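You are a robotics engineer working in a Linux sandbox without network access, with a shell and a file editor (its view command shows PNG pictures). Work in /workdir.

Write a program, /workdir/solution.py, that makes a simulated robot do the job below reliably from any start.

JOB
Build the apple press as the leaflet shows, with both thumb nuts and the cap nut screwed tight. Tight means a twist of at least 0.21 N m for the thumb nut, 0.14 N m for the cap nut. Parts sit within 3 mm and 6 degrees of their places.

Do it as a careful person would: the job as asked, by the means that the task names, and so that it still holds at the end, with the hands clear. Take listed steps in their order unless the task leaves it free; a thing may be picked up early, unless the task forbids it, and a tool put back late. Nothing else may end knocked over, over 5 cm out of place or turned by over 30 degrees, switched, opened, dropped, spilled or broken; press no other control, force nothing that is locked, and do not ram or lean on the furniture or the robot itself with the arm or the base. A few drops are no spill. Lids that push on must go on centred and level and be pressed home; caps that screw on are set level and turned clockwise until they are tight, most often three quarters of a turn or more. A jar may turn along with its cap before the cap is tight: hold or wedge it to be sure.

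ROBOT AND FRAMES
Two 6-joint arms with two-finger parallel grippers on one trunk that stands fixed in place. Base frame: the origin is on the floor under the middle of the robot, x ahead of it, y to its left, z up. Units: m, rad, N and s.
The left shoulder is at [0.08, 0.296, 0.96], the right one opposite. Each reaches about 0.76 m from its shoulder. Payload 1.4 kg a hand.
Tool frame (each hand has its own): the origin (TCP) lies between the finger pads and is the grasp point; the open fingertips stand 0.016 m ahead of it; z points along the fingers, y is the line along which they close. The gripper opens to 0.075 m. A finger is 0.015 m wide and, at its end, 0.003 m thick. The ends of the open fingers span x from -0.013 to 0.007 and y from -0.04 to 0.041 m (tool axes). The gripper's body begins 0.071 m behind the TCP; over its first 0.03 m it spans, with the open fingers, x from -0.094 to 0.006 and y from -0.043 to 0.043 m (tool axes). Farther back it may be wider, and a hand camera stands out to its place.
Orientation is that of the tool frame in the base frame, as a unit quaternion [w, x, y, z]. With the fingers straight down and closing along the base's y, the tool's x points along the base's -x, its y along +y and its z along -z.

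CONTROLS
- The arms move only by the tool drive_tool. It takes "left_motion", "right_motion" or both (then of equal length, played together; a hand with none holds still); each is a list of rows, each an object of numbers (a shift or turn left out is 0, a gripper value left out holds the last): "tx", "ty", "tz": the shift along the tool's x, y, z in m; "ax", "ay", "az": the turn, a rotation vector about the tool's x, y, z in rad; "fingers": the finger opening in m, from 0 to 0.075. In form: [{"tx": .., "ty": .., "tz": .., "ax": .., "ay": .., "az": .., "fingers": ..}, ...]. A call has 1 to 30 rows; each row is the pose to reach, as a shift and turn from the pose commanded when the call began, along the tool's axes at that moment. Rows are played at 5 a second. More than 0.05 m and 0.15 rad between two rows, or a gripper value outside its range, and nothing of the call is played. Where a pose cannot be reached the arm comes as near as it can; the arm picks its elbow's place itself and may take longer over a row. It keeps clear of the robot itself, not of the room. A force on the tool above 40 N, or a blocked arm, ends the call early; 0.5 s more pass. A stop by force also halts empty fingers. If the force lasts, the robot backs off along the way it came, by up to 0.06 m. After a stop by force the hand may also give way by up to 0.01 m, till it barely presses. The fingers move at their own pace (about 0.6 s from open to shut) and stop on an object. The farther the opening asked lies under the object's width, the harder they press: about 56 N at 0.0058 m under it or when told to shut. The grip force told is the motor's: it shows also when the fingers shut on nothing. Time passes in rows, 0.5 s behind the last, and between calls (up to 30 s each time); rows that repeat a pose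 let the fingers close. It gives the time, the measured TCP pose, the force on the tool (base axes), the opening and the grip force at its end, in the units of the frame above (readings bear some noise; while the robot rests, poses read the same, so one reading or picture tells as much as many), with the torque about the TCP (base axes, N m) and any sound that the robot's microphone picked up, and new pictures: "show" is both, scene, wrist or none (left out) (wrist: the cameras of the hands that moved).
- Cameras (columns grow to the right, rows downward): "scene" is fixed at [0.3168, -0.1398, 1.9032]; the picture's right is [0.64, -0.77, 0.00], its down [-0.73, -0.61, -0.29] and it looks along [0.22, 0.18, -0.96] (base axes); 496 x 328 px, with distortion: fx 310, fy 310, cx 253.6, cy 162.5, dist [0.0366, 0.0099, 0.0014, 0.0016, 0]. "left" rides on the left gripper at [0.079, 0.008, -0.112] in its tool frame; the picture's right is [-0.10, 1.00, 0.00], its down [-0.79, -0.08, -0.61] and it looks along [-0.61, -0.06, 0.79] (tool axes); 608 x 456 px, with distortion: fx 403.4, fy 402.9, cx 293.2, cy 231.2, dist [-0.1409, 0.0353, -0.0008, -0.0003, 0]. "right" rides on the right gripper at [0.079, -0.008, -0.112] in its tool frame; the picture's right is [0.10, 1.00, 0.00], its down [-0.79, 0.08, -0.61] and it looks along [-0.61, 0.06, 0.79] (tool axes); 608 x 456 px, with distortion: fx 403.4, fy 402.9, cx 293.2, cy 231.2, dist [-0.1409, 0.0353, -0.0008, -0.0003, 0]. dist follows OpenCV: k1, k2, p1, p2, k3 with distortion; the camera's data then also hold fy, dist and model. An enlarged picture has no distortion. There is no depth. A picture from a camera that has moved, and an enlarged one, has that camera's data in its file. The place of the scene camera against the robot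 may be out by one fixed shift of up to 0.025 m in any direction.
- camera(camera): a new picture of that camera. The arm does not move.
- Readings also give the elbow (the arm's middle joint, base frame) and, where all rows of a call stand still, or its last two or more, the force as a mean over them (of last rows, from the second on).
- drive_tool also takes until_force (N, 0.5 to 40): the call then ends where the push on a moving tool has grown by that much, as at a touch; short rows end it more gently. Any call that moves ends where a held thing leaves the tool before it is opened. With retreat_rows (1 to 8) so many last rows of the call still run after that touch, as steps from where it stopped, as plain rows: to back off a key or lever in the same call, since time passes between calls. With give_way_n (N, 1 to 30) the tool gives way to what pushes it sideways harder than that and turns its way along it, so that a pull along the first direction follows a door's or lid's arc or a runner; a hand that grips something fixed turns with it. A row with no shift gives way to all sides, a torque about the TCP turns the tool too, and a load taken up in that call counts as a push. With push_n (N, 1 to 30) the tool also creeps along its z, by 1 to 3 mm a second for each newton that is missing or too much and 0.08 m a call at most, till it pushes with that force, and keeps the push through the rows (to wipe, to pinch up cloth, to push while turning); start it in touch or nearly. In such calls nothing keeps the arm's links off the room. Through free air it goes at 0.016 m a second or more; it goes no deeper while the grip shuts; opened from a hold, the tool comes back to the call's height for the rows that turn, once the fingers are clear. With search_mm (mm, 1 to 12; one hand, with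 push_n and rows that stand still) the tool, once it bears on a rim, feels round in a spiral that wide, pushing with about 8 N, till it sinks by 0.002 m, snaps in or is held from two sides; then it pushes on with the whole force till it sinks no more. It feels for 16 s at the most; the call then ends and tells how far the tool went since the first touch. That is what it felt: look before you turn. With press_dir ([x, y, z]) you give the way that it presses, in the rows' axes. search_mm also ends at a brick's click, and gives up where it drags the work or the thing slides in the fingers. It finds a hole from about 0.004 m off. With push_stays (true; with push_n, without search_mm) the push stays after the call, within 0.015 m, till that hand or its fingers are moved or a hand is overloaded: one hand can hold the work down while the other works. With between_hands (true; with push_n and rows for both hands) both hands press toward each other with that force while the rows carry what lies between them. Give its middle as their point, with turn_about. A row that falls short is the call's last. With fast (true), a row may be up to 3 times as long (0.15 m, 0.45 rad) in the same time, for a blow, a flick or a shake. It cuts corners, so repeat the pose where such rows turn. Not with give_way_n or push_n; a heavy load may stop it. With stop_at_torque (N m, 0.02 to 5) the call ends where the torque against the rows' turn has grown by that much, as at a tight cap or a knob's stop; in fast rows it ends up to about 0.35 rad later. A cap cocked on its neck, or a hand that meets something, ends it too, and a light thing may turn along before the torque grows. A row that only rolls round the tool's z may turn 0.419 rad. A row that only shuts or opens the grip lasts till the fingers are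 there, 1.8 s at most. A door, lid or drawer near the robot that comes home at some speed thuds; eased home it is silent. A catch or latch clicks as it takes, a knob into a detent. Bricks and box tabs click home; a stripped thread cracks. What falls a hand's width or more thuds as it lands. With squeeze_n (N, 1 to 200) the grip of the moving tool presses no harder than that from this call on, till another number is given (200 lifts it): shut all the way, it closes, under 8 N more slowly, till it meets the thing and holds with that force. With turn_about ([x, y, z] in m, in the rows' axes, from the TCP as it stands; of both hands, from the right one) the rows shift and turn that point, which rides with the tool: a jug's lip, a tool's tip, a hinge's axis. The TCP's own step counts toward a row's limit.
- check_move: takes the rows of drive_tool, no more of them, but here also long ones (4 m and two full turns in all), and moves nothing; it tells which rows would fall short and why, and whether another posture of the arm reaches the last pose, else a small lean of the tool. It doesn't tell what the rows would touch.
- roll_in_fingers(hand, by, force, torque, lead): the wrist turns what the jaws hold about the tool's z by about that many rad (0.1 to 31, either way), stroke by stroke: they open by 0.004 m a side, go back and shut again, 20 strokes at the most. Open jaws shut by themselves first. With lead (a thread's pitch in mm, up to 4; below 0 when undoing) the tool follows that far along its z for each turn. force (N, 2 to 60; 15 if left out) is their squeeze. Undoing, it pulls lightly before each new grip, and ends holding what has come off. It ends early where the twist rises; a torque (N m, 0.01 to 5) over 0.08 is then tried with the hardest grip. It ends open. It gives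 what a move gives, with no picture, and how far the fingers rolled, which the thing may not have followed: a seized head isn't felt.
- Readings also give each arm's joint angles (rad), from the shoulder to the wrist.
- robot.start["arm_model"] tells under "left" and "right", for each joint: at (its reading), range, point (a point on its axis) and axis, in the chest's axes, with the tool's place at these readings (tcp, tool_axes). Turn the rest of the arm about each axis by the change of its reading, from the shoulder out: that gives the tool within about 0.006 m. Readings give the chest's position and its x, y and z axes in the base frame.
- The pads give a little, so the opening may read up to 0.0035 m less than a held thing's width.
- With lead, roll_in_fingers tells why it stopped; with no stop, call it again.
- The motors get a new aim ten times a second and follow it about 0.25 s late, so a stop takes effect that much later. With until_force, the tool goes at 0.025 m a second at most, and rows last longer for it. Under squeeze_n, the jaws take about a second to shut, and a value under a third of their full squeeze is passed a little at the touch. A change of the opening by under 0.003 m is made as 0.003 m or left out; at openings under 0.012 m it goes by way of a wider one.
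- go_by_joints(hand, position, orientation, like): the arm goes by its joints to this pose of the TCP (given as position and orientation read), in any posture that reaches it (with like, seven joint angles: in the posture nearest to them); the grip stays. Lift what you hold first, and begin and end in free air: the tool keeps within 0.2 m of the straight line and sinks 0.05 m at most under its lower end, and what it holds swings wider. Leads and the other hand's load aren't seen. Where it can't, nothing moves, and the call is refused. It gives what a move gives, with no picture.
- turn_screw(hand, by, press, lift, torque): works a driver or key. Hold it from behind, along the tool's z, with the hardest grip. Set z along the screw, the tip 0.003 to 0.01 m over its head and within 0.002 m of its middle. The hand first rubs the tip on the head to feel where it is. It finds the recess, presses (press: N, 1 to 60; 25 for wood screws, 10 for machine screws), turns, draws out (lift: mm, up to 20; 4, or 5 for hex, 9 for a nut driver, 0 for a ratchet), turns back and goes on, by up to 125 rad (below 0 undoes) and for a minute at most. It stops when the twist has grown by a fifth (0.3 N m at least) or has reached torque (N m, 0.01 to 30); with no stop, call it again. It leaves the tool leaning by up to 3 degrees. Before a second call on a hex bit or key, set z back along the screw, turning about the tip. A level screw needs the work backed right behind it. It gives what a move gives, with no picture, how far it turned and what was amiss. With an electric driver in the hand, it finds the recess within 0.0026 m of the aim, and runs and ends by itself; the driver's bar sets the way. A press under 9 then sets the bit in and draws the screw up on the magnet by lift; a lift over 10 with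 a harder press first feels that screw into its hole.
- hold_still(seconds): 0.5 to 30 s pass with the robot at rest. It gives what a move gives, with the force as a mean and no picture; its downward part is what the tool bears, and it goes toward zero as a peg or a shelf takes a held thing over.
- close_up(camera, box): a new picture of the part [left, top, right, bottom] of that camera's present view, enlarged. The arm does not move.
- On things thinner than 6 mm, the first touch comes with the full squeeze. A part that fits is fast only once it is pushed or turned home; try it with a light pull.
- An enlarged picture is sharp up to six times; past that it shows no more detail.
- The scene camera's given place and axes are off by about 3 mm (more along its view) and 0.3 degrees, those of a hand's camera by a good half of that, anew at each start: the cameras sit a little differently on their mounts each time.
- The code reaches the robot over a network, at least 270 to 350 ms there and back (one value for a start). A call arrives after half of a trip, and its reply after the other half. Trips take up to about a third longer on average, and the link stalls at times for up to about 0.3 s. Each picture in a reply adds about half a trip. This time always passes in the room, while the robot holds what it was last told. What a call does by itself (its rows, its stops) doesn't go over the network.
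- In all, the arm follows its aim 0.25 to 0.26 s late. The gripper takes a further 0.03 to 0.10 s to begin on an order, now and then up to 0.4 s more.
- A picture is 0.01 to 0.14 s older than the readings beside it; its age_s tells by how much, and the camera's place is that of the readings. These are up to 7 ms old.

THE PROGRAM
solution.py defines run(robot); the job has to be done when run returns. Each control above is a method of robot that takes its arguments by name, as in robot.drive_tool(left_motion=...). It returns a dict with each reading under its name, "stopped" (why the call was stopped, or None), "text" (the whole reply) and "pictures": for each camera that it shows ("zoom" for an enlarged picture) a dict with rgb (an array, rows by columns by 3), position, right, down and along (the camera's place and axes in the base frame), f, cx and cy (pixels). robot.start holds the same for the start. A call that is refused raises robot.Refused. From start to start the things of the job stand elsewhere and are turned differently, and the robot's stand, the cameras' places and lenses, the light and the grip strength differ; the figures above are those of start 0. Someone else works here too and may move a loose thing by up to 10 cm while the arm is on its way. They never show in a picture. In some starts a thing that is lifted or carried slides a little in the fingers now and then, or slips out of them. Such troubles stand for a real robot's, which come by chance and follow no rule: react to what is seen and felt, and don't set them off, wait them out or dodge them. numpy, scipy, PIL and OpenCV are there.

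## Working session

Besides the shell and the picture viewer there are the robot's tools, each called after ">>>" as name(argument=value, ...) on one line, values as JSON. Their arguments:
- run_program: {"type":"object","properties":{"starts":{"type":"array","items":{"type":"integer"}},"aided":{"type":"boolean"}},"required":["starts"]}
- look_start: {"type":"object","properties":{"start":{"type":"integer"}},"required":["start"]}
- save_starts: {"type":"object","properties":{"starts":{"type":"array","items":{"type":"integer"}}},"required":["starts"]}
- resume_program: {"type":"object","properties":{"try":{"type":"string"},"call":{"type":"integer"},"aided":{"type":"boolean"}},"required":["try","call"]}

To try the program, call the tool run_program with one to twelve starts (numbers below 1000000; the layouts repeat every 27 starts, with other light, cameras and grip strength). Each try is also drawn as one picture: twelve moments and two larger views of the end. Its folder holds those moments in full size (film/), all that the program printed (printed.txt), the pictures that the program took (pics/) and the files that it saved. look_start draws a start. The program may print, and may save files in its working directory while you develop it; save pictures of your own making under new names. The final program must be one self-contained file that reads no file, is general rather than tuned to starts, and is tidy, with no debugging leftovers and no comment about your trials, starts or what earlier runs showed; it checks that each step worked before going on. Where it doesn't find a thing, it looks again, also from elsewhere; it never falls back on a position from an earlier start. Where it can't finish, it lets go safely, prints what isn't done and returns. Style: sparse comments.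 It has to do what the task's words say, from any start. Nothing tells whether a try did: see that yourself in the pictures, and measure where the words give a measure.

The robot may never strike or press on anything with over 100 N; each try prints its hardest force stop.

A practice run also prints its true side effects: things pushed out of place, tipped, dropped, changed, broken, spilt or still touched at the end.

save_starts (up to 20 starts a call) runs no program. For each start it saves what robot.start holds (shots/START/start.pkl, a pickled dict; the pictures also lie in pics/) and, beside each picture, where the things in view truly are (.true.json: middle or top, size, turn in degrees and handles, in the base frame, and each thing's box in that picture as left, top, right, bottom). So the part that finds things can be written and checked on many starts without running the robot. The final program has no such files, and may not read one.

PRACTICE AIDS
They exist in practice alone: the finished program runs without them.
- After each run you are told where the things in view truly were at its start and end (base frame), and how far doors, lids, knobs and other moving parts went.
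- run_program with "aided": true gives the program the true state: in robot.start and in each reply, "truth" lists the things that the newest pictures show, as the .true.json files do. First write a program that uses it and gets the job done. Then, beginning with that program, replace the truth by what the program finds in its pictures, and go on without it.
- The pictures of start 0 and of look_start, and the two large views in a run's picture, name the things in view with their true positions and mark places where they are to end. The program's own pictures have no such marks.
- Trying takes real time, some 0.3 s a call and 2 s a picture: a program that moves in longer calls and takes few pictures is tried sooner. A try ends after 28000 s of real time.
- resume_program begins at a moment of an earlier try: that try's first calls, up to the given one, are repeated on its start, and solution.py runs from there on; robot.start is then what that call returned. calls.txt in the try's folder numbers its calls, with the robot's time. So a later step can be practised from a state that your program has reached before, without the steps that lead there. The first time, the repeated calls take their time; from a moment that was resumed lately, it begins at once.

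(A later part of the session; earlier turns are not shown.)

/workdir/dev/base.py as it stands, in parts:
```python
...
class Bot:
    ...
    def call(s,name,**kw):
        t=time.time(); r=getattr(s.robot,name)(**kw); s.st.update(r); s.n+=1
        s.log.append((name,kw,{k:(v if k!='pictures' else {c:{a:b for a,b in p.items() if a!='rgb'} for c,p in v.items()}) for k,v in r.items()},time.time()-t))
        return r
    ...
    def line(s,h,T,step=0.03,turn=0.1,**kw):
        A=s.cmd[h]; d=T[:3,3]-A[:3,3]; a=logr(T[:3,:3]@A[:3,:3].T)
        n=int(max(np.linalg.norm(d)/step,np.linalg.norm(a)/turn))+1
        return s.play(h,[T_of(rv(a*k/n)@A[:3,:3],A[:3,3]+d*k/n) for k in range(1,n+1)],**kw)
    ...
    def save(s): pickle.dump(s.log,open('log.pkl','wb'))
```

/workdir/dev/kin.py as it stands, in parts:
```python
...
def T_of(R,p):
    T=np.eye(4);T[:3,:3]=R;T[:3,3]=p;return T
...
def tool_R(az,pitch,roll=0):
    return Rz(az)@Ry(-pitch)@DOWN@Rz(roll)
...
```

>>> run_program(starts=[0], aided=true)

```text
start 0: the program ran to its end; ended at 29 s after 24 calls; force stops 0; side effects: none; picture: runs/005_start0/film.png
truly, at the start (base frame, m): press stand middle [0.566, 0.017, 0.846], turned -90.0 degrees; socket ring middle [0.656, -0.206, 0.75], turned -86.0 degrees; oak stave middle [0.45, 0.342, 0.805], turned -102.0 degrees; oak stave middle [0.518, 0.328, 0.805], turned -102.0 degrees; oak stave middle [0.44, 0.293, 0.805], turned -102.0 degrees; oak stave middle [0.508, 0.279, 0.805], turned -102.0 degrees; oak stave middle [0.498, 0.23, 0.805], turned -102.0 degrees; oak stave middle [0.43, 0.244, 0.805], turned -102.0 degrees; oak stave middle [0.42, 0.195, 0.805], turned -102.0 degrees; oak stave middle [0.488, 0.181, 0.805],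 turned -102.0 degrees; basket hoop middle [0.729, -0.4, 0.753], turned -85.0 degrees; pressing plate middle [0.449, -0.183, 0.774], turned -94.0 degrees; press beam middle [0.665, 0.283, 0.808], turned -116.0 degrees; hand wheel middle [0.438, -0.387, 0.747], turned -75.0 degrees; thumb nut middle [0.431, -0.091, 0.748], turned -86.0 degrees; thumb nut middle [0.533, -0.271, 0.748], turned -58.0 degrees
truly, at the end (base frame, m): press stand middle [0.566, 0.017, 0.846], turned -90.0 degrees; socket ring middle [0.656, -0.206, 0.75], turned -86.0 degrees; oak stave middle [0.45, 0.342, 0.805], turned -102.0 degrees; oak stave middle [0.518, 0.328, 0.805], turned -102.0 degrees; oak stave middle [0.44, 0.293, 0.805], turned -102.0 degrees; oak stave middle [0.508, 0.279, 0.805], turned -102.0 degrees; oak stave middle [0.498, 0.23, 0.805], turned -102.0 degrees; oak stave middle [0.43, 0.244, 0.805], turned -102.0 degrees; oak stave middle [0.42, 0.195, 0.805], turned -102.0 degrees; oak stave middle [0.488, 0.181, 0.805], turned -102.0 degrees; basket hoop middle [0.729, -0.4, 0.753], turned -85.0 degrees; pressing plate middle [0.449, -0.183, 0.774], turned -94.0 degrees; press beam middle [0.665, 0.283, 0.808], turned -116.0 degrees; hand wheel middle [0.438, -0.387, 0.747], turned -75.0 degrees; thumb nut middle [0.431, -0.091, 0.748], turned -86.0 degrees; thumb nut middle [0.533, -0.271, 0.748], turned -58.0 degrees

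right_orientation: [-0.008, 0.005, 1.0, 0.002]
right_contact_force: [-0.3, 0.3, -0.6]
right_wrist_torque: [-0.01, -0.01, 0.03]
right_grip_width: 0.075
right_grasp_force: 0.0
right_joint angles: [-0.403, 0.112, 0.0, 1.649, 1.398, 1.574, -0.394]
right_elbow: [0.1048, -0.3191, 1.2221]
left joints allow a turn about the tool's z of: [2.269, -2.094]
chest position: [0.0, 0.0, 0.9602]
chest axes: [[1.0, 0.0, 0.0], [0.0, 1.0, 0.0], [0.0, 0.0, 1.0]]
left [0.45, 0.27, 0.95] 0 0 ik 0.0 err [ 1.7    -1.1     0.5     0.4583 -1.375   0.2292] dq [ 0.0061 -0.0203  0.0248 -0.0289  0.0102  0.0081] F [-7.6, -0.6, -3.0] [0.04, -0.04, 0.06]
left [0.47, 0.27, 0.92] 0 15 ik 0.0 err [-6.3    -1.6    -6.     -0.1436  2.826   0.2124] dq [ 0.002   0.0264 -0.0168  0.041  -0.0067  0.0065] F [8.6, -1.1, -0.3] [-0.05, 0.05, -0.02]
left [0.45, 0.15, 0.95] -30 10 ik 0.0 err [ 3.2     2.2     2.8    -0.1943 -1.7992  1.5424] dq [-0.0052 -0.0243  0.0276 -0.0352  0.0104  0.0201] F [-10.0, 2.8, -3.7] [0.06, -0.1, 0.02]
left [0.47, 0.1, 0.9] -30 25 ik 0.0 err [ -9.3      9.8    -10.6      2.7372   3.7399  -0.1667] dq [-0.0057  0.0304 -0.0223  0.0696  0.0088 -0.0161] F [9.0, -3.0, -0.2] [0.12, 0.02, -0.04]
left [0.55, 0.28, 0.95] 0 25 ik 0.0 err [ 1.7    -3.3     5.3    -0.1995 -2.0716 -1.2183] dq [ 0.0056 -0.0323  0.0391 -0.0434 -0.0082 -0.0133] F [-10.5, 1.8, -4.2] [-0.11, -0.08, -0.08]
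right [0.45, -0.15, 0.95] 30 10 ik 0.0 err [-5.     -5.5     2.1    -0.4676  0.1305  0.1073] dq [-0.0043 -0.0264  0.0321 -0.0006  0.0034 -0.008 ] F [-8.3, -2.8, -4.1] [-0.11, 0.03, 0.09]
right [0.47, -0.1, 0.9] 30 25 ik 0.0 err [-10.5     -9.7    -11.2     -2.7049   3.8627   0.4131] dq [-0.0058  0.0304 -0.0169  0.0692  0.0068 -0.0162] F [8.7, 3.6, -0.2] [-0.14, 0.07, 0.07]
right [0.55, -0.25, 0.88] 15 15 ik 0.0 err [ 5.4     1.5     6.8     0.2598 -2.4856 -0.3978] dq [ 0.0035 -0.0311  0.0301 -0.044   0.0026  0.01  ] F [-11.1, -0.6, -2.1] [0.03, -0.05, -0.07]
right [0.62, -0.38, 0.88] -10 25 ik 0.0 err [ 3.8     2.3    10.2    -0.1725 -1.6389  1.656 ] dq [ 0.0041 -0.0239  0.0116 -0.0161 -0.0123 -0.0222] F [-13.2, 0.8, -2.3] [0.05, -0.06, 0.08]
right [0.4, -0.38, 0.85] -10 0 ik 0.0 err [ 0.1     1.4    -6.5     0.0998  1.1412 -0.5548] dq [ 0.0048  0.0295 -0.0171  0.008   0.0032  0.0133] F [7.7, -1.2, -1.9] [-0.01, -0.04, -0.05]
right [0.42, -0.2, 0.87] 10 0 ik 0.0 err [ 1.5    -2.5     2.5     0.4821 -1.5676  0.6688] dq [-0.0057 -0.026   0.0281 -0.0277 -0.0018 -0.0182] F [-7.5, -2.1, -0.4] [-0.07, -0.06, 0.07]
```

```bash
cd /workdir; ls runs/ runs/005*; cat runs/005*/printed.txt | cut -c1-600
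```

```text
runs/:
003_start1
004_start1
005_start0

runs/005_start0:
calls.txt
film
film.png
log.pkl
pics
printed.txt
solution.py
dict_keys(['stopped', 'text', 'time_s', 'left_position', 'left_orientation', 'left_contact_force', 'left_wrist_torque', 'left_grip_width', 'left_grasp_force', 'left_joint angles', 'left_elbow', 'right_position', 'right_orientation', 'right_contact_force', 'right_wrist_torque', 'right_grip_width', 'right_grasp_force', 'right_joint angles', 'right_elbow', 'chest position', 'chest axes', 'truth', 'pictures', 'arm_model'])
[{'name': 'press stand', 'centre': [0.566, 0.017, 0.846], 'size': [0.228, 0.2, 0.212], 'yaw': -90.0, 'tilt': 0, 'foot_top_z': [0.74, 0.952]}, {'name': 'socket ring', 'centre': [0.656, -0.206, 0.75], 'size': [0.135, 0.135, 0.02], 'yaw': -86.0, 'tilt': 0, 'foot_top_z': [0.74, 0.76]}, {'name': 'oak stave', 'centre': [0.45, 0.342, 0.805], 'size': [0.014, 0.035, 0.11], 'yaw': -102.0, 'tilt': 0, 'foot_top_z': [0.75, 0.86]}, {'name': 'oak stave', 'centre': [0.518, 0.328, 0.805], 'size': [0.014, 0.035, 0.11], 'yaw': -102.0, 'tilt': 0, 'foot_top_z': [0.75, 0.86]}, {'name': 'oak stave', 'centre': [0.44,
left [0.33, 0.27, 1.0] 0 0 ik 0.0 err [-2.1    -2.1    -1.5     0.4583 -0.8021  1.0313] dq [ 0.0099 -0.0201  0.0264 -0.0199  0.0102  0.0268] F [-4.2, 0.2, -3.7] [-0.04, -0.06, 0.1]
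time_s: 1.0
left_position: [0.3279, 0.2679, 0.9985]
left_orientation: [0.007, -0.009, 1.0, 0.004]
left_contact_force: [-4.2, 0.2, -3.7]
left_wrist_torque: [-0.04, -0.06, 0.1]
left_grip_width: 0.075
left_grasp_force: 0.0
left_joint angles: [0.105, 0.147, 0.0, 1.592, 1.389, 1.581, 0.122]
left_elbow: [0.118, 0.2939, 1.221]
right_position: [0.2894, -0.4167, 0.9955]
right_orientation: [-0.008, 0.005, 1.0, 0.002]
right_contact_force: [-0.3, 0.3, -0.6]
right_wrist_torque: [-0.01, -0.01, 0.03]
right_grip_width: 0.075
right_grasp_force: 0.0
right_joint angles: [-0.403, 0.112, 0.0, 1.649, 1.398, 1.574, -0.394]
right_elbow: [0.1048, -0.3191, 1.2221]
left joints allow a turn about the tool's z of: [2.269, -2.094]
chest position: [0.0, 0.0, 0.9602]
chest axes: [[1.0, 0.0, 0.0], [0.0, 1.0, 0.0], [0.0, 0.0, 1.0]]
left [0.45, 0.27, 0.95] 0 0 ik 0.0 err [ 1.7    -1.1     0.5     0.4583 -1.375   0.2292] dq [ 0.0061 -0.0203  0.0248 -0.0289  0.0102  0.0081] F [-7.6, -0.6, -3.0] [0.04, -0.04, 0.06]
left [0.47, 0.27, 0.92] 0 15 ik 0.0 err [-6.3    -1.6    -6.     -0.1436  2.826   0.2124] dq [ 0.002   0.0264 -0.0168  0.041  -0.0067  0.0065] F [8.6, -1.1, -0.3] [-0.05, 0.05, -0.02]
left [0.45, 0.15, 0.95] -30 10 ik 0.0 err [ 3.2     2.2     2.8    -0.1943 -1.7992  1.5424] dq [-0.0052 -0.0243  0.0276 -0.0352  0.0104  0.0201] F [-10.0, 2.8, -3.7] [0.06, -0.1, 0.02]
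left [0.47, 0.1, 0.9] -30 25 ik 0.0 err [ -9.3      9.8    -10.6      2.7372   3.7399  -0.1667] dq [-0.0057  0.0304 -0.0223  0.0696  0.0088 -0.0161] F [9.0, -3.0, -0.2] [0.12, 0.02, -0.04]
left [0.55, 0.28, 0.95] 0 25 ik 0.0 err [ 1.7    -3.3     5.3    -0.1995 -2.0716 -1.2183] dq [ 0.0056 -0.0323  0.0391 -0.0434 -0.0082 -0.0133] F [-10.5, 1.8, -4.2] [-0.11, -0.08, -0.08]
right [0.45, -0.15, 0.95] 30 10 ik 0.0 err [-5.     -5.5     2.1    -0.4676  0.1305  0.1073] dq [-0.0043 -0.0264  0.0321 -0.0006  0.0034 -0.008 ] F [-8.3, -2.8, -4.1] [-0.11, 0.03, 0.09]
right [0.47, -0.1, 0.9] 30 25 ik 0.0 err [-10.5     -9.7    -11.2     -2.7049   3.8627   0.4131] dq [-0.0058  0.0304 -0.0169  0.0692  0.0068 -0.0162] F [8.7, 3.6, -0.2] [-0.14, 0.07, 0.07]
right [0.55, -0.25, 0.88] 15 15 ik 0.0 err [ 5.4     1.5     6.8     0.2598 -2.4856 -0.3978] dq [ 0.0035 -0.0311  0.0301 -0.044   0.0026  0.01  ] F [-11.1, -0.6, -2.1] [0.03, -0.05, -0.07]
right [0.62, -0.38, 0.88] -10 25 ik 0.0 err [ 3.8     2.3    10.2    -0.1725 -1.6389  1.656 ] dq [ 0.0041 -0.0239  0.0116 -0.0161 -0.0123 -0.0222] F [-13.2, 0.8, -2.3] [0.05, -0.06, 0.08]
right [0.4, -0.38, 0.85] -10 0 ik 0.0 err [ 0.1     1.4    -6.5     0.0998  1.1412 -0.5548] dq [ 0.0048  0.0295 -0.0171  0.008   0.0032  0.0133] F [7.7, -1.2, -1.9] [-0.01, -0.04, -0.05]
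right [0.42, -0.2, 0.87] 10 0 ik 0.0 err [ 1.5    -2.5     2.5     0.4821 -1.5676  0.6688] dq [-0.0057 -0.026   0.0281 -0.0277 -0.0018 -0.0182] F [-7.5, -2.1, -0.4] [-0.07, -0.06, 0.07]
```

```bash
cd /workdir; cat > tmp/sheet.py <<'E'
import sys,cv2,numpy as np,glob,os
# usage: sheet.py run first last cols scale
run=glob.glob(f'runs/{sys.argv[1]}*')[0] if not os.path.isdir(sys.argv[1]) else sys.argv[1]
sel=sys.argv[2]
ids=[]
for part in sel.split(','):
    if '-' in part: a,b=part.split('-'); ids+=range(int(a),int(b)+1)
    else: ids.append(int(part))
cols=int(sys.argv[3]) if len(sys.argv)>3 else 3
sc=float(sys.argv[4]) if len(sys.argv)>4 else 1
gam=float(sys.argv[5]) if len(sys.argv)>5 else 1
I=[]
for i in ids:
    for f in sorted(glob.glob(f'{run}/pics/{i:03d}_*.png')):
        im=cv2.imread(f); o=np.zeros((456,608,3),np.uint8); o[:im.shape[0],:im.shape[1]]=im[:456,:608]
        o=(255*(o/255.)**gam).astype(np.uint8)
        o=cv2.resize(o,None,fx=sc,fy=sc,interpolation=cv2.INTER_AREA if sc<1 else cv2.INTER_CUBIC)
        cv2.putText(o,os.path.basename(f)[:-4],(4,16),0,0.55,(0,255,255),1)
        I.append(o)
while len(I)%cols: I.append(I[0]*0)
cv2.imwrite('tmp/s.png',np.vstack([np.hstack(I[i:i+cols]) for i in range(0,len(I),cols)]))
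E
python3 tmp/sheet.py 005 1-12 3 0.9; python3 -c "
import pickle
L=pickle.load(open('runs/005_start0/log.pkl','rb'))
for l in L: print(l[0],round(l[3],2),l[2].get('time_s'), list(l[2].keys()) if l is L[1] else '')
"
```

```text
drive_tool 1.21 1.0 
camera 1.8 None ['stopped', 'text', 'taken', 'truth', 'pictures']
drive_tool 1.44 3.4 
camera 1.63 None 
drive_tool 1.38 5.5 
camera 1.82 None 
drive_tool 1.51 8.0 
camera 1.63 None 
drive_tool 1.17 10.0 
camera 1.5 None 
drive_tool 1.57 12.7 
camera 1.96 None 
drive_tool 2.17 16.2 
camera 1.75 None 
drive_tool 1.34 18.1 
camera 2.18 None 
drive_tool 2.4 20.6 
camera 1.57 None 
drive_tool 1.46 23.0 
camera 1.57 None 
drive_tool 2.4 25.9 
camera 1.47 None 
drive_tool 1.5 28.6 
camera 1.78 None 
```

View /workdir/tmp/s.png

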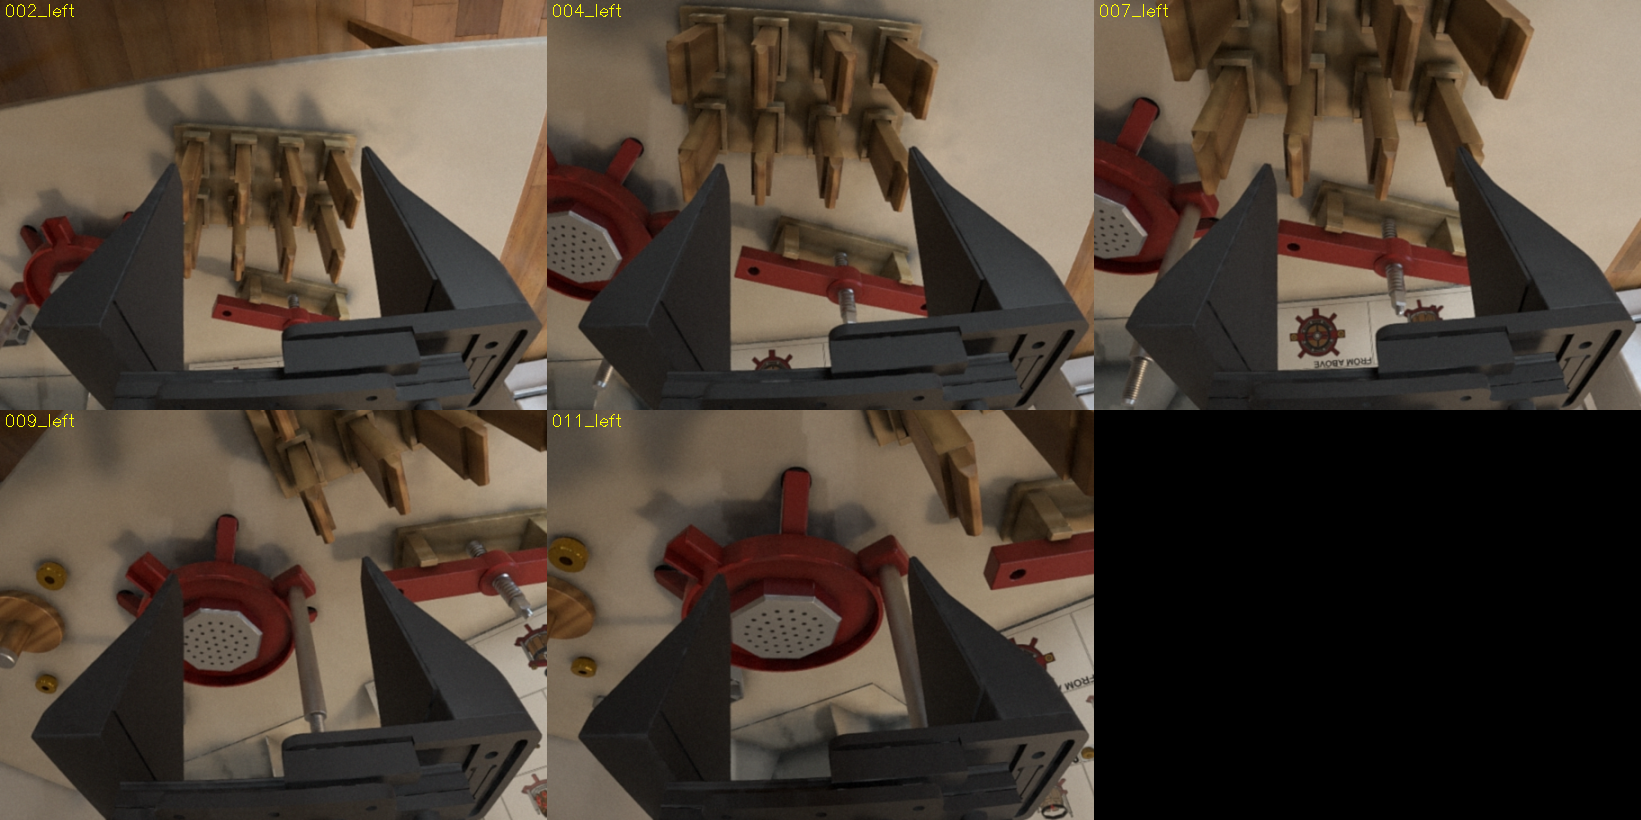

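```bash
cd /workdir; ls runs/005_start0/pics | tr '\n' ' '; python3 tmp/sheet.py 005 13-40 3 0.9 0.8
```

```text
000_left.json 000_left.png 000_right.json 000_right.png 000_scene.json 000_scene.png 002_left.json 002_left.png 004_left.json 004_left.png 007_left.json 007_left.png 009_left.json 009_left.png 011_left.json 011_left.png 014_left.json 014_left.png 016_right.json 016_right.png 019_right.json 019_right.png 021_right.json 021_right.png 023_right.json 023_right.png 026_right.json 026_right.png 029_right.json 029_right.png 
```

View /workdir/tmp/s.png

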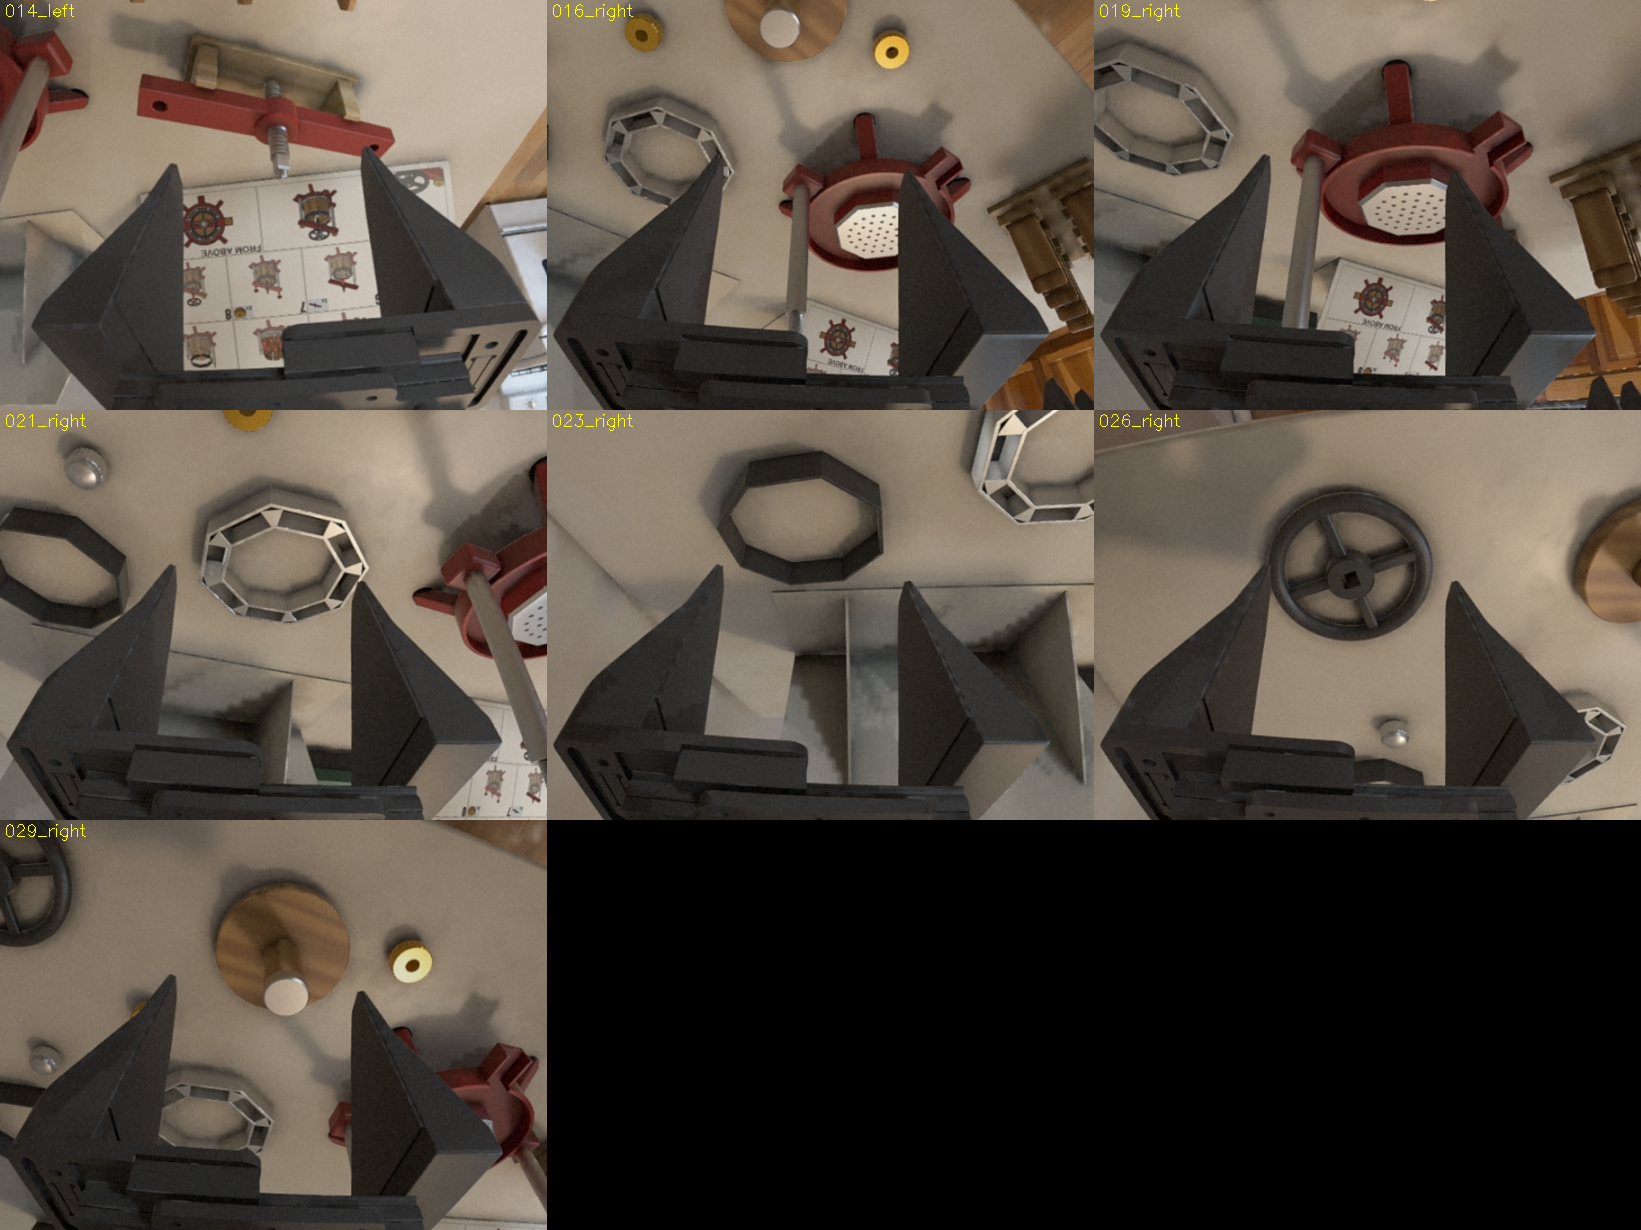

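```bash
cd /workdir; python3 - <<'E'
s=open('dev/base.py').read()
s=s.replace("""{c:{a:b for a,b in p.items() if a!='rgb'} for c,p in v.items()}""","""{c:{a:(b if a!='rgb' else cv2.imencode('.png',b)[1]) for a,b in p.items()} for c,p in v.items()}""")
s+='''
def project(pic,P):
    P=np.asarray(P,float)-pic['position']
    x=P@pic['right']; y=P@pic['down']; z=P@pic['along']
    x,y=x/z,y/z
    if 'dist' in pic:
        k1,k2,p1,p2,k3=pic['dist']; r2=x*x+y*y; g=1+r2*(k1+r2*(k2+r2*k3))
        x,y=x*g+2*p1*x*y+p2*(r2+2*x*x),y*g+p1*(r2+2*y*y)+2*p2*x*y
    return np.stack([pic['f']*x+pic['cx'],pic.get('fy',pic['f'])*y+pic['cy']],-1)
'''
open('dev/base.py','w').write(s)
E
cat > tmp/p1.py <<'E'
def run(robot):
    b=Bot(robot)
    def go(h,p,az,pitch,roll=0,shots=()):
        T=T_of(tool_R(np.radians(az),np.radians(pitch),np.radians(roll)),p)
        r=b.line(h,T)
        r=b.call('camera',camera=h)
        for (x,y,w) in shots:
            b.call('close_up',camera=h,box=[int(x-w/2),int(y-w*.375),int(x+w/2),int(y+w*.375)])
    go('left',[0.33,0.27,1.0],0,0)
    go('left',[0.45,0.27,0.95],0,0,shots=[(240,80,160),(165,75,160),(400,80,160),(240,180,140)])
    go('left',[0.47,0.27,0.92],0,15,shots=[(230,160,150),(130,155,150),(320,160,150),(330,300,150)])
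    go('left',[0.45,0.15,0.95],-30,10,shots=[(240,255,150),(350,330,100)])
    go('left',[0.47,0.10,0.90],-30,25,shots=[(260,240,170),(260,200,330),(455,75,150)])
    go('left',[0.55,0.28,0.95],0,25,shots=[(305,140,150),(180,115,102),(310,175,102),(295,110,300)])
    go('left',[0.36,0.25,0.95],0,20)
    go('left',[0.36,0.24,0.85],-10,42,shots=[(300,200,400),(300,200,200)])
    go('right',[0.45,-0.15,0.95],30,10,shots=[(135,170,180),(383,55,102)])
    go('right',[0.47,-0.10,0.90],30,25)
    go('right',[0.55,-0.25,0.88],15,15,shots=[(315,160,220),(95,65,102),(270,125,102),(345,130,102),(250,200,102)])
    go('right',[0.62,-0.38,0.88],-10,25,shots=[(285,120,220),(220,110,102)])
    go('right',[0.40,-0.38,0.85],-10,0,shots=[(285,170,240),(285,185,102),(332,360,102)])
    go('right',[0.42,-0.2,0.87],10,0,shots=[(315,140,220),(457,155,102)])
    b.save()
E
cat dev/kin.py dev/base.py tmp/p1.py > solution.py
cat > tmp/sheet.py <<'E'
import sys,cv2,numpy as np,glob,os,pickle
run=glob.glob(f'runs/{sys.argv[1]}*')[0] if not os.path.isdir(sys.argv[1]) else sys.argv[1]
L=pickle.load(open(run+'/log.pkl','rb'))
P=[(i,c,p) for i,l in enumerate(L) for c,p in l[2].get('pictures',{}).items()]
if len(sys.argv)==2:
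    print([(k,i,c,round(p['f'])) for k,(i,c,p) in enumerate(P)]); sys.exit()
ids=[]
for part in sys.argv[2].split(','):
    if '-' in part: a,b=part.split('-'); ids+=range(int(a),int(b)+1)
    else: ids.append(int(part))
cols=int(sys.argv[3]) if len(sys.argv)>3 else 3
sc=float(sys.argv[4]) if len(sys.argv)>4 else 1
gam=float(sys.argv[5]) if len(sys.argv)>5 else 0.8
I=[]
for k in ids:
    if k>=len(P): continue
    i,c,p=P[k]
    im=cv2.imdecode(p['rgb'],1)[:,:,::-1]; o=np.zeros((456,608,3),np.uint8); o[:im.shape[0],:im.shape[1]]=im[:456,:608]
    o=(255*(o/255.)**gam).astype(np.uint8)
    o=cv2.resize(o,None,fx=sc,fy=sc,interpolation=cv2.INTER_AREA if sc<1 else cv2.INTER_CUBIC)
    cv2.putText(o,f'{k} c{i+1} {c}',(4,16),0,0.55,(0,255,255),1)
    I.append(o)
while len(I)%cols: I.append(I[0]*0)
cv2.imwrite('tmp/s.png',np.vstack([np.hstack(I[i:i+cols]) for i in range(0,len(I),cols)]))
E
```

```text
(no output)
```

>>> run_program(starts=[0], aided=true)

```text
start 0: the program crashed; ended at 22 s after 29 calls; force stops 0; side effects: none; picture: runs/006_start0/film.png
truly, at the start (base frame, m): press stand middle [0.566, 0.017, 0.846], turned -90.0 degrees; socket ring middle [0.656, -0.206, 0.75], turned -86.0 degrees; oak stave middle [0.45, 0.342, 0.805], turned -102.0 degrees; oak stave middle [0.518, 0.328, 0.805], turned -102.0 degrees; oak stave middle [0.44, 0.293, 0.805], turned -102.0 degrees; oak stave middle [0.508, 0.279, 0.805], turned -102.0 degrees; oak stave middle [0.498, 0.23, 0.805], turned -102.0 degrees; oak stave middle [0.43, 0.244, 0.805], turned -102.0 degrees; oak stave middle [0.42, 0.195, 0.805], turned -102.0 degrees; oak stave middle [0.488, 0.181, 0.805], turned -102.0 degrees; basket hoop middle [0.729, -0.4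, 0.753], turned -85.0 degrees; pressing plate middle [0.449, -0.183, 0.774], turned -94.0 degrees; press beam middle [0.665, 0.283, 0.808], turned -116.0 degrees; hand wheel middle [0.438, -0.387, 0.747], turned -75.0 degrees; thumb nut middle [0.431, -0.091, 0.748], turned -86.0 degrees; thumb nut middle [0.533, -0.271, 0.748], turned -58.0 degrees
truly, at the end (base frame, m): press stand middle [0.566, 0.017, 0.846], turned -90.0 degrees; socket ring middle [0.656, -0.206, 0.75], turned -86.0 degrees; oak stave middle [0.45, 0.342, 0.805], turned -102.0 degrees; oak stave middle [0.518, 0.328, 0.805], turned -102.0 degrees; oak stave middle [0.44, 0.293, 0.805], turned -102.0 degrees; oak stave middle [0.508, 0.279, 0.805], turned -102.0 degrees; oak stave middle [0.498, 0.23, 0.805], turned -102.0 degrees; oak stave middle [0.43, 0.244, 0.805], turned -102.0 degrees; oak stave middle [0.42, 0.195, 0.805], turned -102.0 degrees; oak stave middle [0.488, 0.181, 0.805], turned -102.0 degrees; basket hoop middle [0.729, -0.4, 0.753], turned -85.0 degrees; pressing plate middle [0.449, -0.183, 0.774], turned -94.0 degrees; press beam middle [0.665, 0.283, 0.808], turned -116.0 degrees; hand wheel middle [0.438, -0.387, 0.747], turned -75.0 degrees; thumb nut middle [0.431, -0.091, 0.748], turned -86.0 degrees; thumb nut middle [0.533, -0.271, 0.748], turned -58.0 degrees
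Traceback (most recent call last):
  File "solution.py", line 109, in run
    go('left',[0.55,0.28,0.95],0,25,shots=[(305,140,150),(180,115,102),(310,175,102),(295,110,300)])
    ~~^^^^^^^^^^^^^^^^^^^^^^^^^^^^^^^^^^^^^^^^^^^^^^^^^^^^^^^^^^^^^^^^^^^^^^^^^^^^^^^^^^^^^^^^^^^^^^
  File "solution.py", line 103, in go
    b.call('close_up',camera=h,box=[int(x-w/2),int(y-w*.375),int(x+w/2),int(y+w*.375)])
    ~~~~~~^^^^^^^^^^^^^^^^^^^^^^^^^^^^^^^^^^^^^^^^^^^^^^^^^^^^^^^^^^^^^^^^^^^^^^^^^^^^^
  File "solution.py", line 59, in call
    t=time.time(); r=getattr(s.robot,name)(**kw); s.st.update(r); s.n+=1
                     ~~~~~~~~~~~~~~~~~~~~~^^^^^^
Refused: -2 is not a number from 0 to 456
```

```bash
cd /workdir; python3 tmp/sheet.py 006;  python3 tmp/sheet.py 006 2-5,7-9,16,24,25 3 0.9
```

```text
Traceback (most recent call last):
  File "/workdir/tmp/sheet.py", line 3, in <module>
    L=pickle.load(open(run+'/log.pkl','rb'))
                  ~~~~^^^^^^^^^^^^^^^^^^^^^
FileNotFoundError: [Errno 2] No such file or directory: 'runs/006_start0/log.pkl'
Traceback (most recent call last):
  File "/workdir/tmp/sheet.py", line 3, in <module>
    L=pickle.load(open(run+'/log.pkl','rb'))
                  ~~~~^^^^^^^^^^^^^^^^^^^^^
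FileNotFoundError: [Errno 2] No such file or directory: 'runs/006_start0/log.pkl'
```

View /workdir/tmp/s.png

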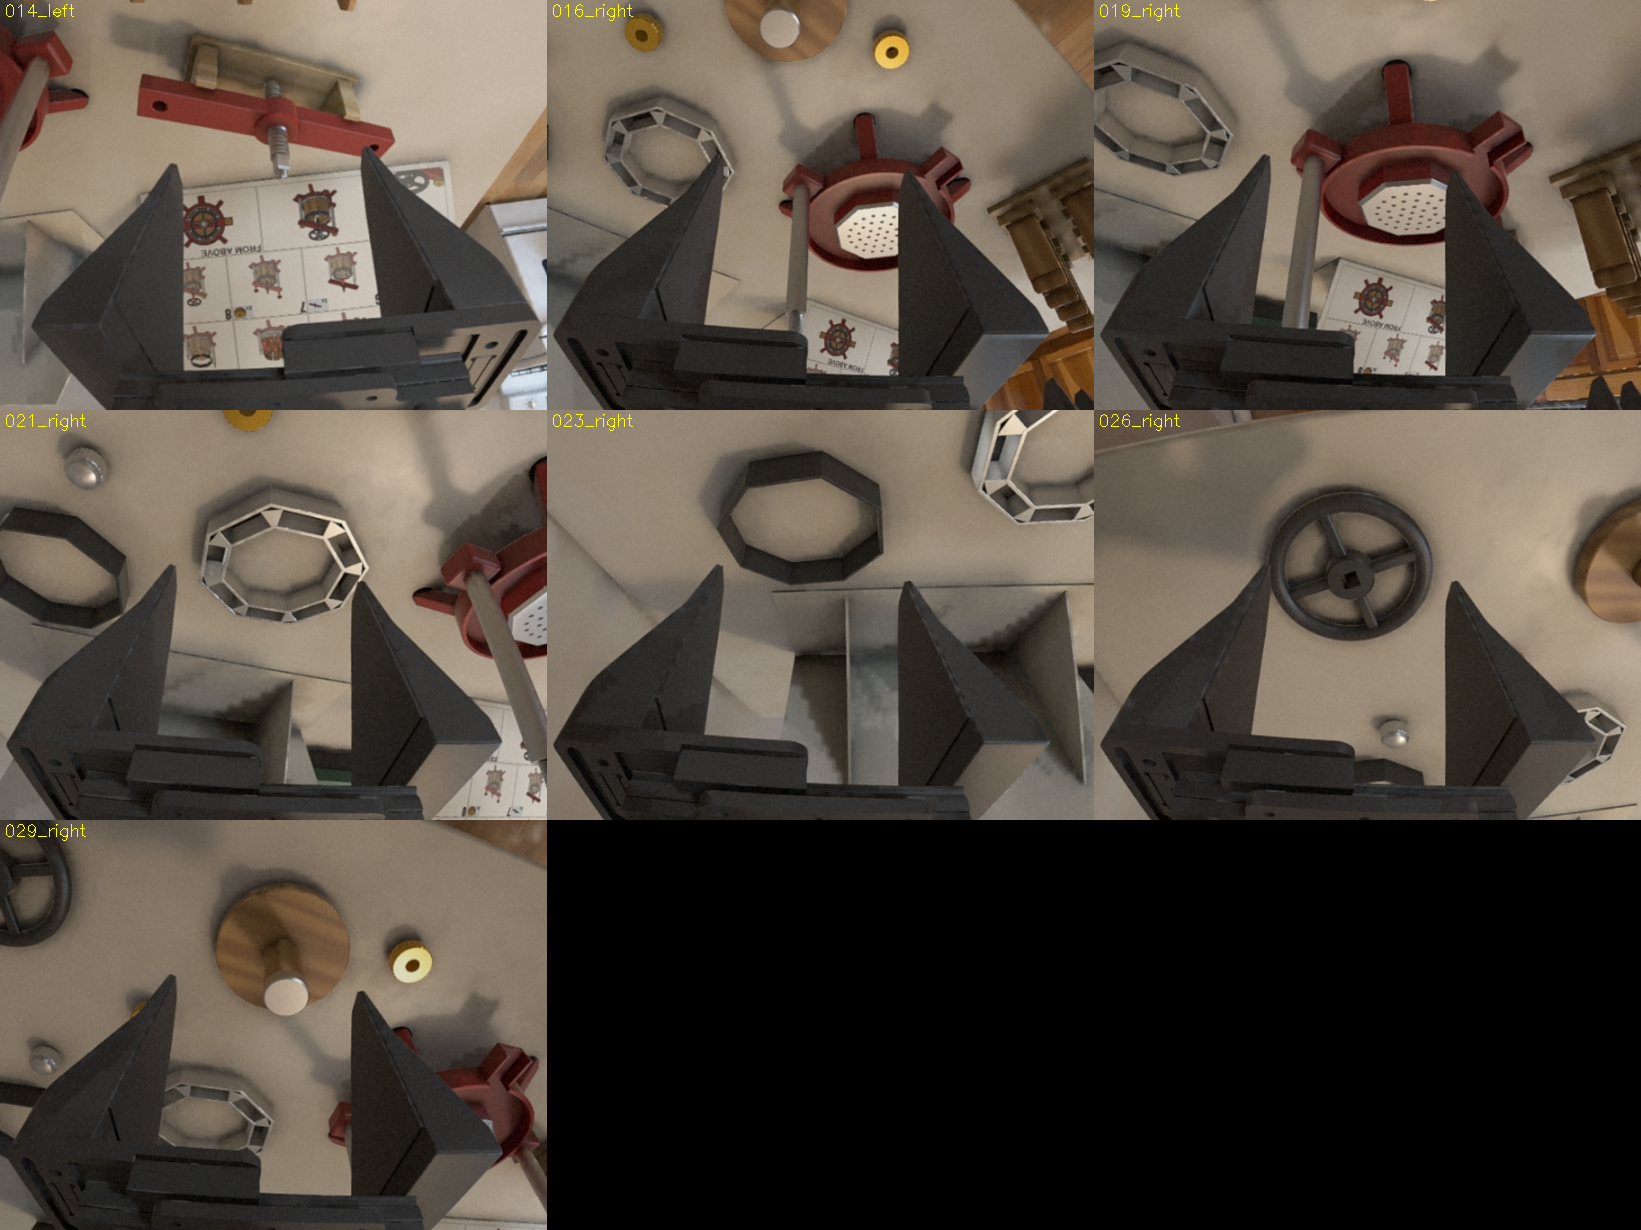

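```bash
cd /workdir; python3 - <<'E'
s=open('tmp/p1.py').read()
s=s.replace("            b.call('close_up'","            x=np.clip(x,w/2,608-w/2); y=np.clip(y,w*.375,456-w*.375)\n            b.call('close_up'")
open('tmp/p1.py','w').write(s)
E
cat dev/kin.py dev/base.py tmp/p1.py > solution.py
```

```text
(no output)
```

>>> run_program(starts=[0], aided=true)

```text
start 0: the program ran to its end; ended at 52 s after 61 calls; force stops 0; side effects: none; picture: runs/007_start0/film.png
truly, at the start (base frame, m): press stand middle [0.566, 0.017, 0.846], turned -90.0 degrees; socket ring middle [0.656, -0.206, 0.75], turned -86.0 degrees; oak stave middle [0.45, 0.342, 0.805], turned -102.0 degrees; oak stave middle [0.518, 0.328, 0.805], turned -102.0 degrees; oak stave middle [0.44, 0.293, 0.805], turned -102.0 degrees; oak stave middle [0.508, 0.279, 0.805], turned -102.0 degrees; oak stave middle [0.498, 0.23, 0.805], turned -102.0 degrees; oak stave middle [0.43, 0.244, 0.805], turned -102.0 degrees; oak stave middle [0.42, 0.195, 0.805], turned -102.0 degrees; oak stave middle [0.488, 0.181, 0.805], turned -102.0 degrees; basket hoop middle [0.729, -0.4, 0.753], turned -85.0 degrees; pressing plate middle [0.449, -0.183, 0.774], turned -94.0 degrees; press beam middle [0.665, 0.283, 0.808], turned -116.0 degrees; hand wheel middle [0.438, -0.387, 0.747], turned -75.0 degrees; thumb nut middle [0.431, -0.091, 0.748], turned -86.0 degrees; thumb nut middle [0.533, -0.271, 0.748], turned -58.0 degrees
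truly, at the end (base frame, m): press stand middle [0.566, 0.017, 0.846], turned -90.0 degrees; socket ring middle [0.656, -0.206, 0.75], turned -86.0 degrees; oak stave middle [0.45, 0.342, 0.805], turned -102.0 degrees; oak stave middle [0.518, 0.328, 0.805], turned -102.0 degrees; oak stave middle [0.44, 0.293, 0.805], turned -102.0 degrees; oak stave middle [0.508, 0.279, 0.805], turned -102.0 degrees; oak stave middle [0.498, 0.23, 0.805], turned -102.0 degrees; oak stave middle [0.43, 0.244, 0.805], turned -102.0 degrees; oak stave middle [0.42, 0.195, 0.805], turned -102.0 degrees; oak stave middle [0.488, 0.181, 0.805], turned -102.0 degrees; basket hoop middle [0.729, -0.4, 0.753], turned -85.0 degrees; pressing plate middle [0.449, -0.183, 0.774], turned -94.0 degrees; press beam middle [0.665, 0.283, 0.808], turned -116.0 degrees; hand wheel middle [0.438, -0.387, 0.747], turned -75.0 degrees; thumb nut middle [0.431, -0.091, 0.748], turned -86.0 degrees; thumb nut middle [0.533, -0.271, 0.748], turned -58.0 degrees
```

```bash
cd /workdir; python3 tmp/sheet.py 007;  python3 tmp/sheet.py 007 2-5,7-9,17,26 3 0.9
```

```text
[(0, 1, 'left', 403), (1, 3, 'left', 403), (2, 4, 'zoom', 1398), (3, 5, 'zoom', 1342), (4, 6, 'zoom', 1361), (5, 7, 'zoom', 1705), (6, 9, 'left', 403), (7, 10, 'zoom', 1565), (8, 11, 'zoom', 1484), (9, 12, 'zoom', 1578), (10, 13, 'zoom', 1575), (11, 15, 'left', 403), (12, 16, 'zoom', 1590), (13, 17, 'zoom', 2330), (14, 19, 'left', 403), (15, 20, 'zoom', 1418), (16, 21, 'zoom', 705), (17, 22, 'zoom', 1398), (18, 24, 'left', 403), (19, 25, 'zoom', 1569), (20, 26, 'zoom', 2200), (21, 27, 'zoom', 2344), (22, 28, 'zoom', 760), (23, 30, 'left', 403), (24, 32, 'left', 403), (25, 33, 'zoom', 574), (26, 34, 'zoom', 1200), (27, 36, 'right', 403),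 (28, 37, 'zoom', 1244), (29, 38, 'zoom', 2100), (30, 40, 'right', 403), (31, 42, 'right', 403), (32, 43, 'zoom', 1072), (33, 44, 'zoom', 1993), (34, 45, 'zoom', 2291), (35, 46, 'zoom', 2275), (36, 47, 'zoom', 2353), (37, 49, 'right', 403), (38, 50, 'zoom', 1054), (39, 51, 'zoom', 2228), (40, 53, 'right', 403), (41, 54, 'zoom', 986), (42, 55, 'zoom', 2356), (43, 56, 'zoom', 2236), (44, 58, 'right', 403), (45, 59, 'zoom', 1062), (46, 60, 'zoom', 2186)]
```

View /workdir/tmp/s.png

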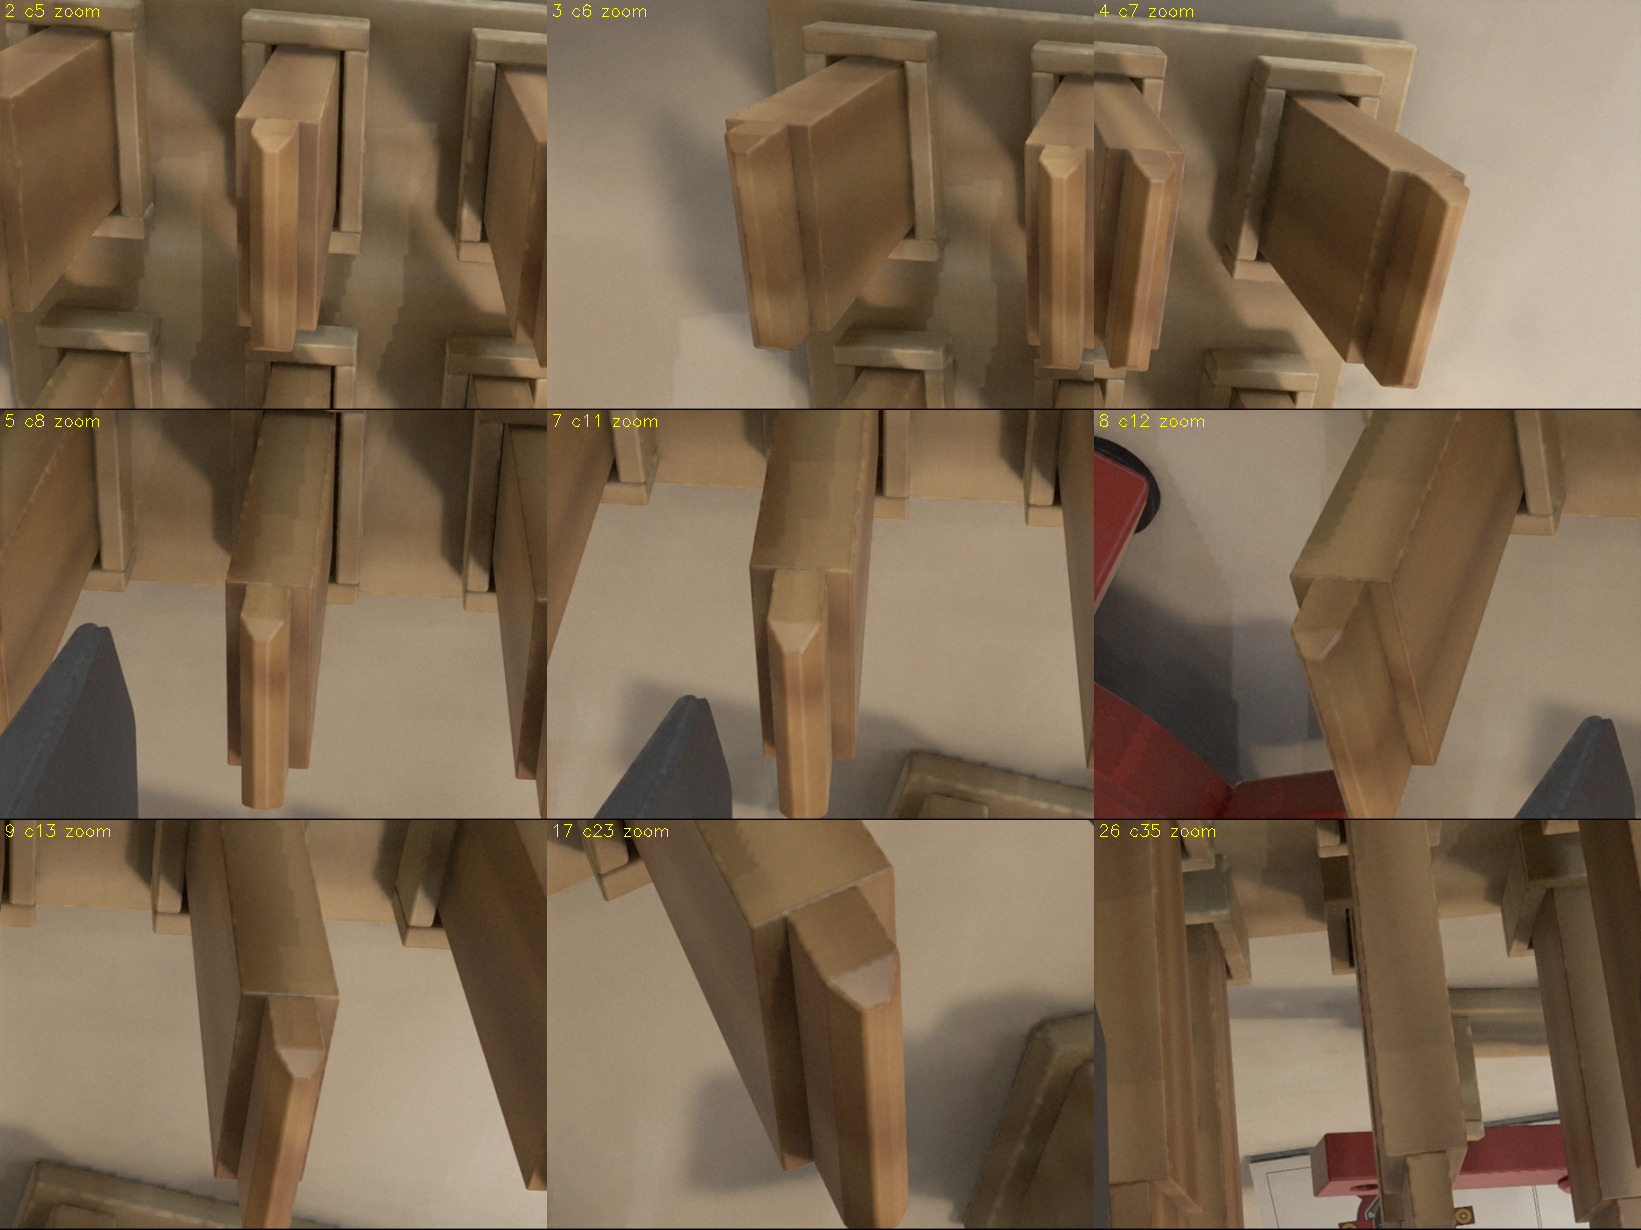

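```bash
cd /workdir; python3 tmp/sheet.py 007 13,15,16,19,20,21,22,29,33 3 0.9; cp tmp/s.png tmp/s1.png;  python3 tmp/sheet.py 007 32,34,35,38,39,41,42,45,46 3 0.9
```

```text
(no output)
```

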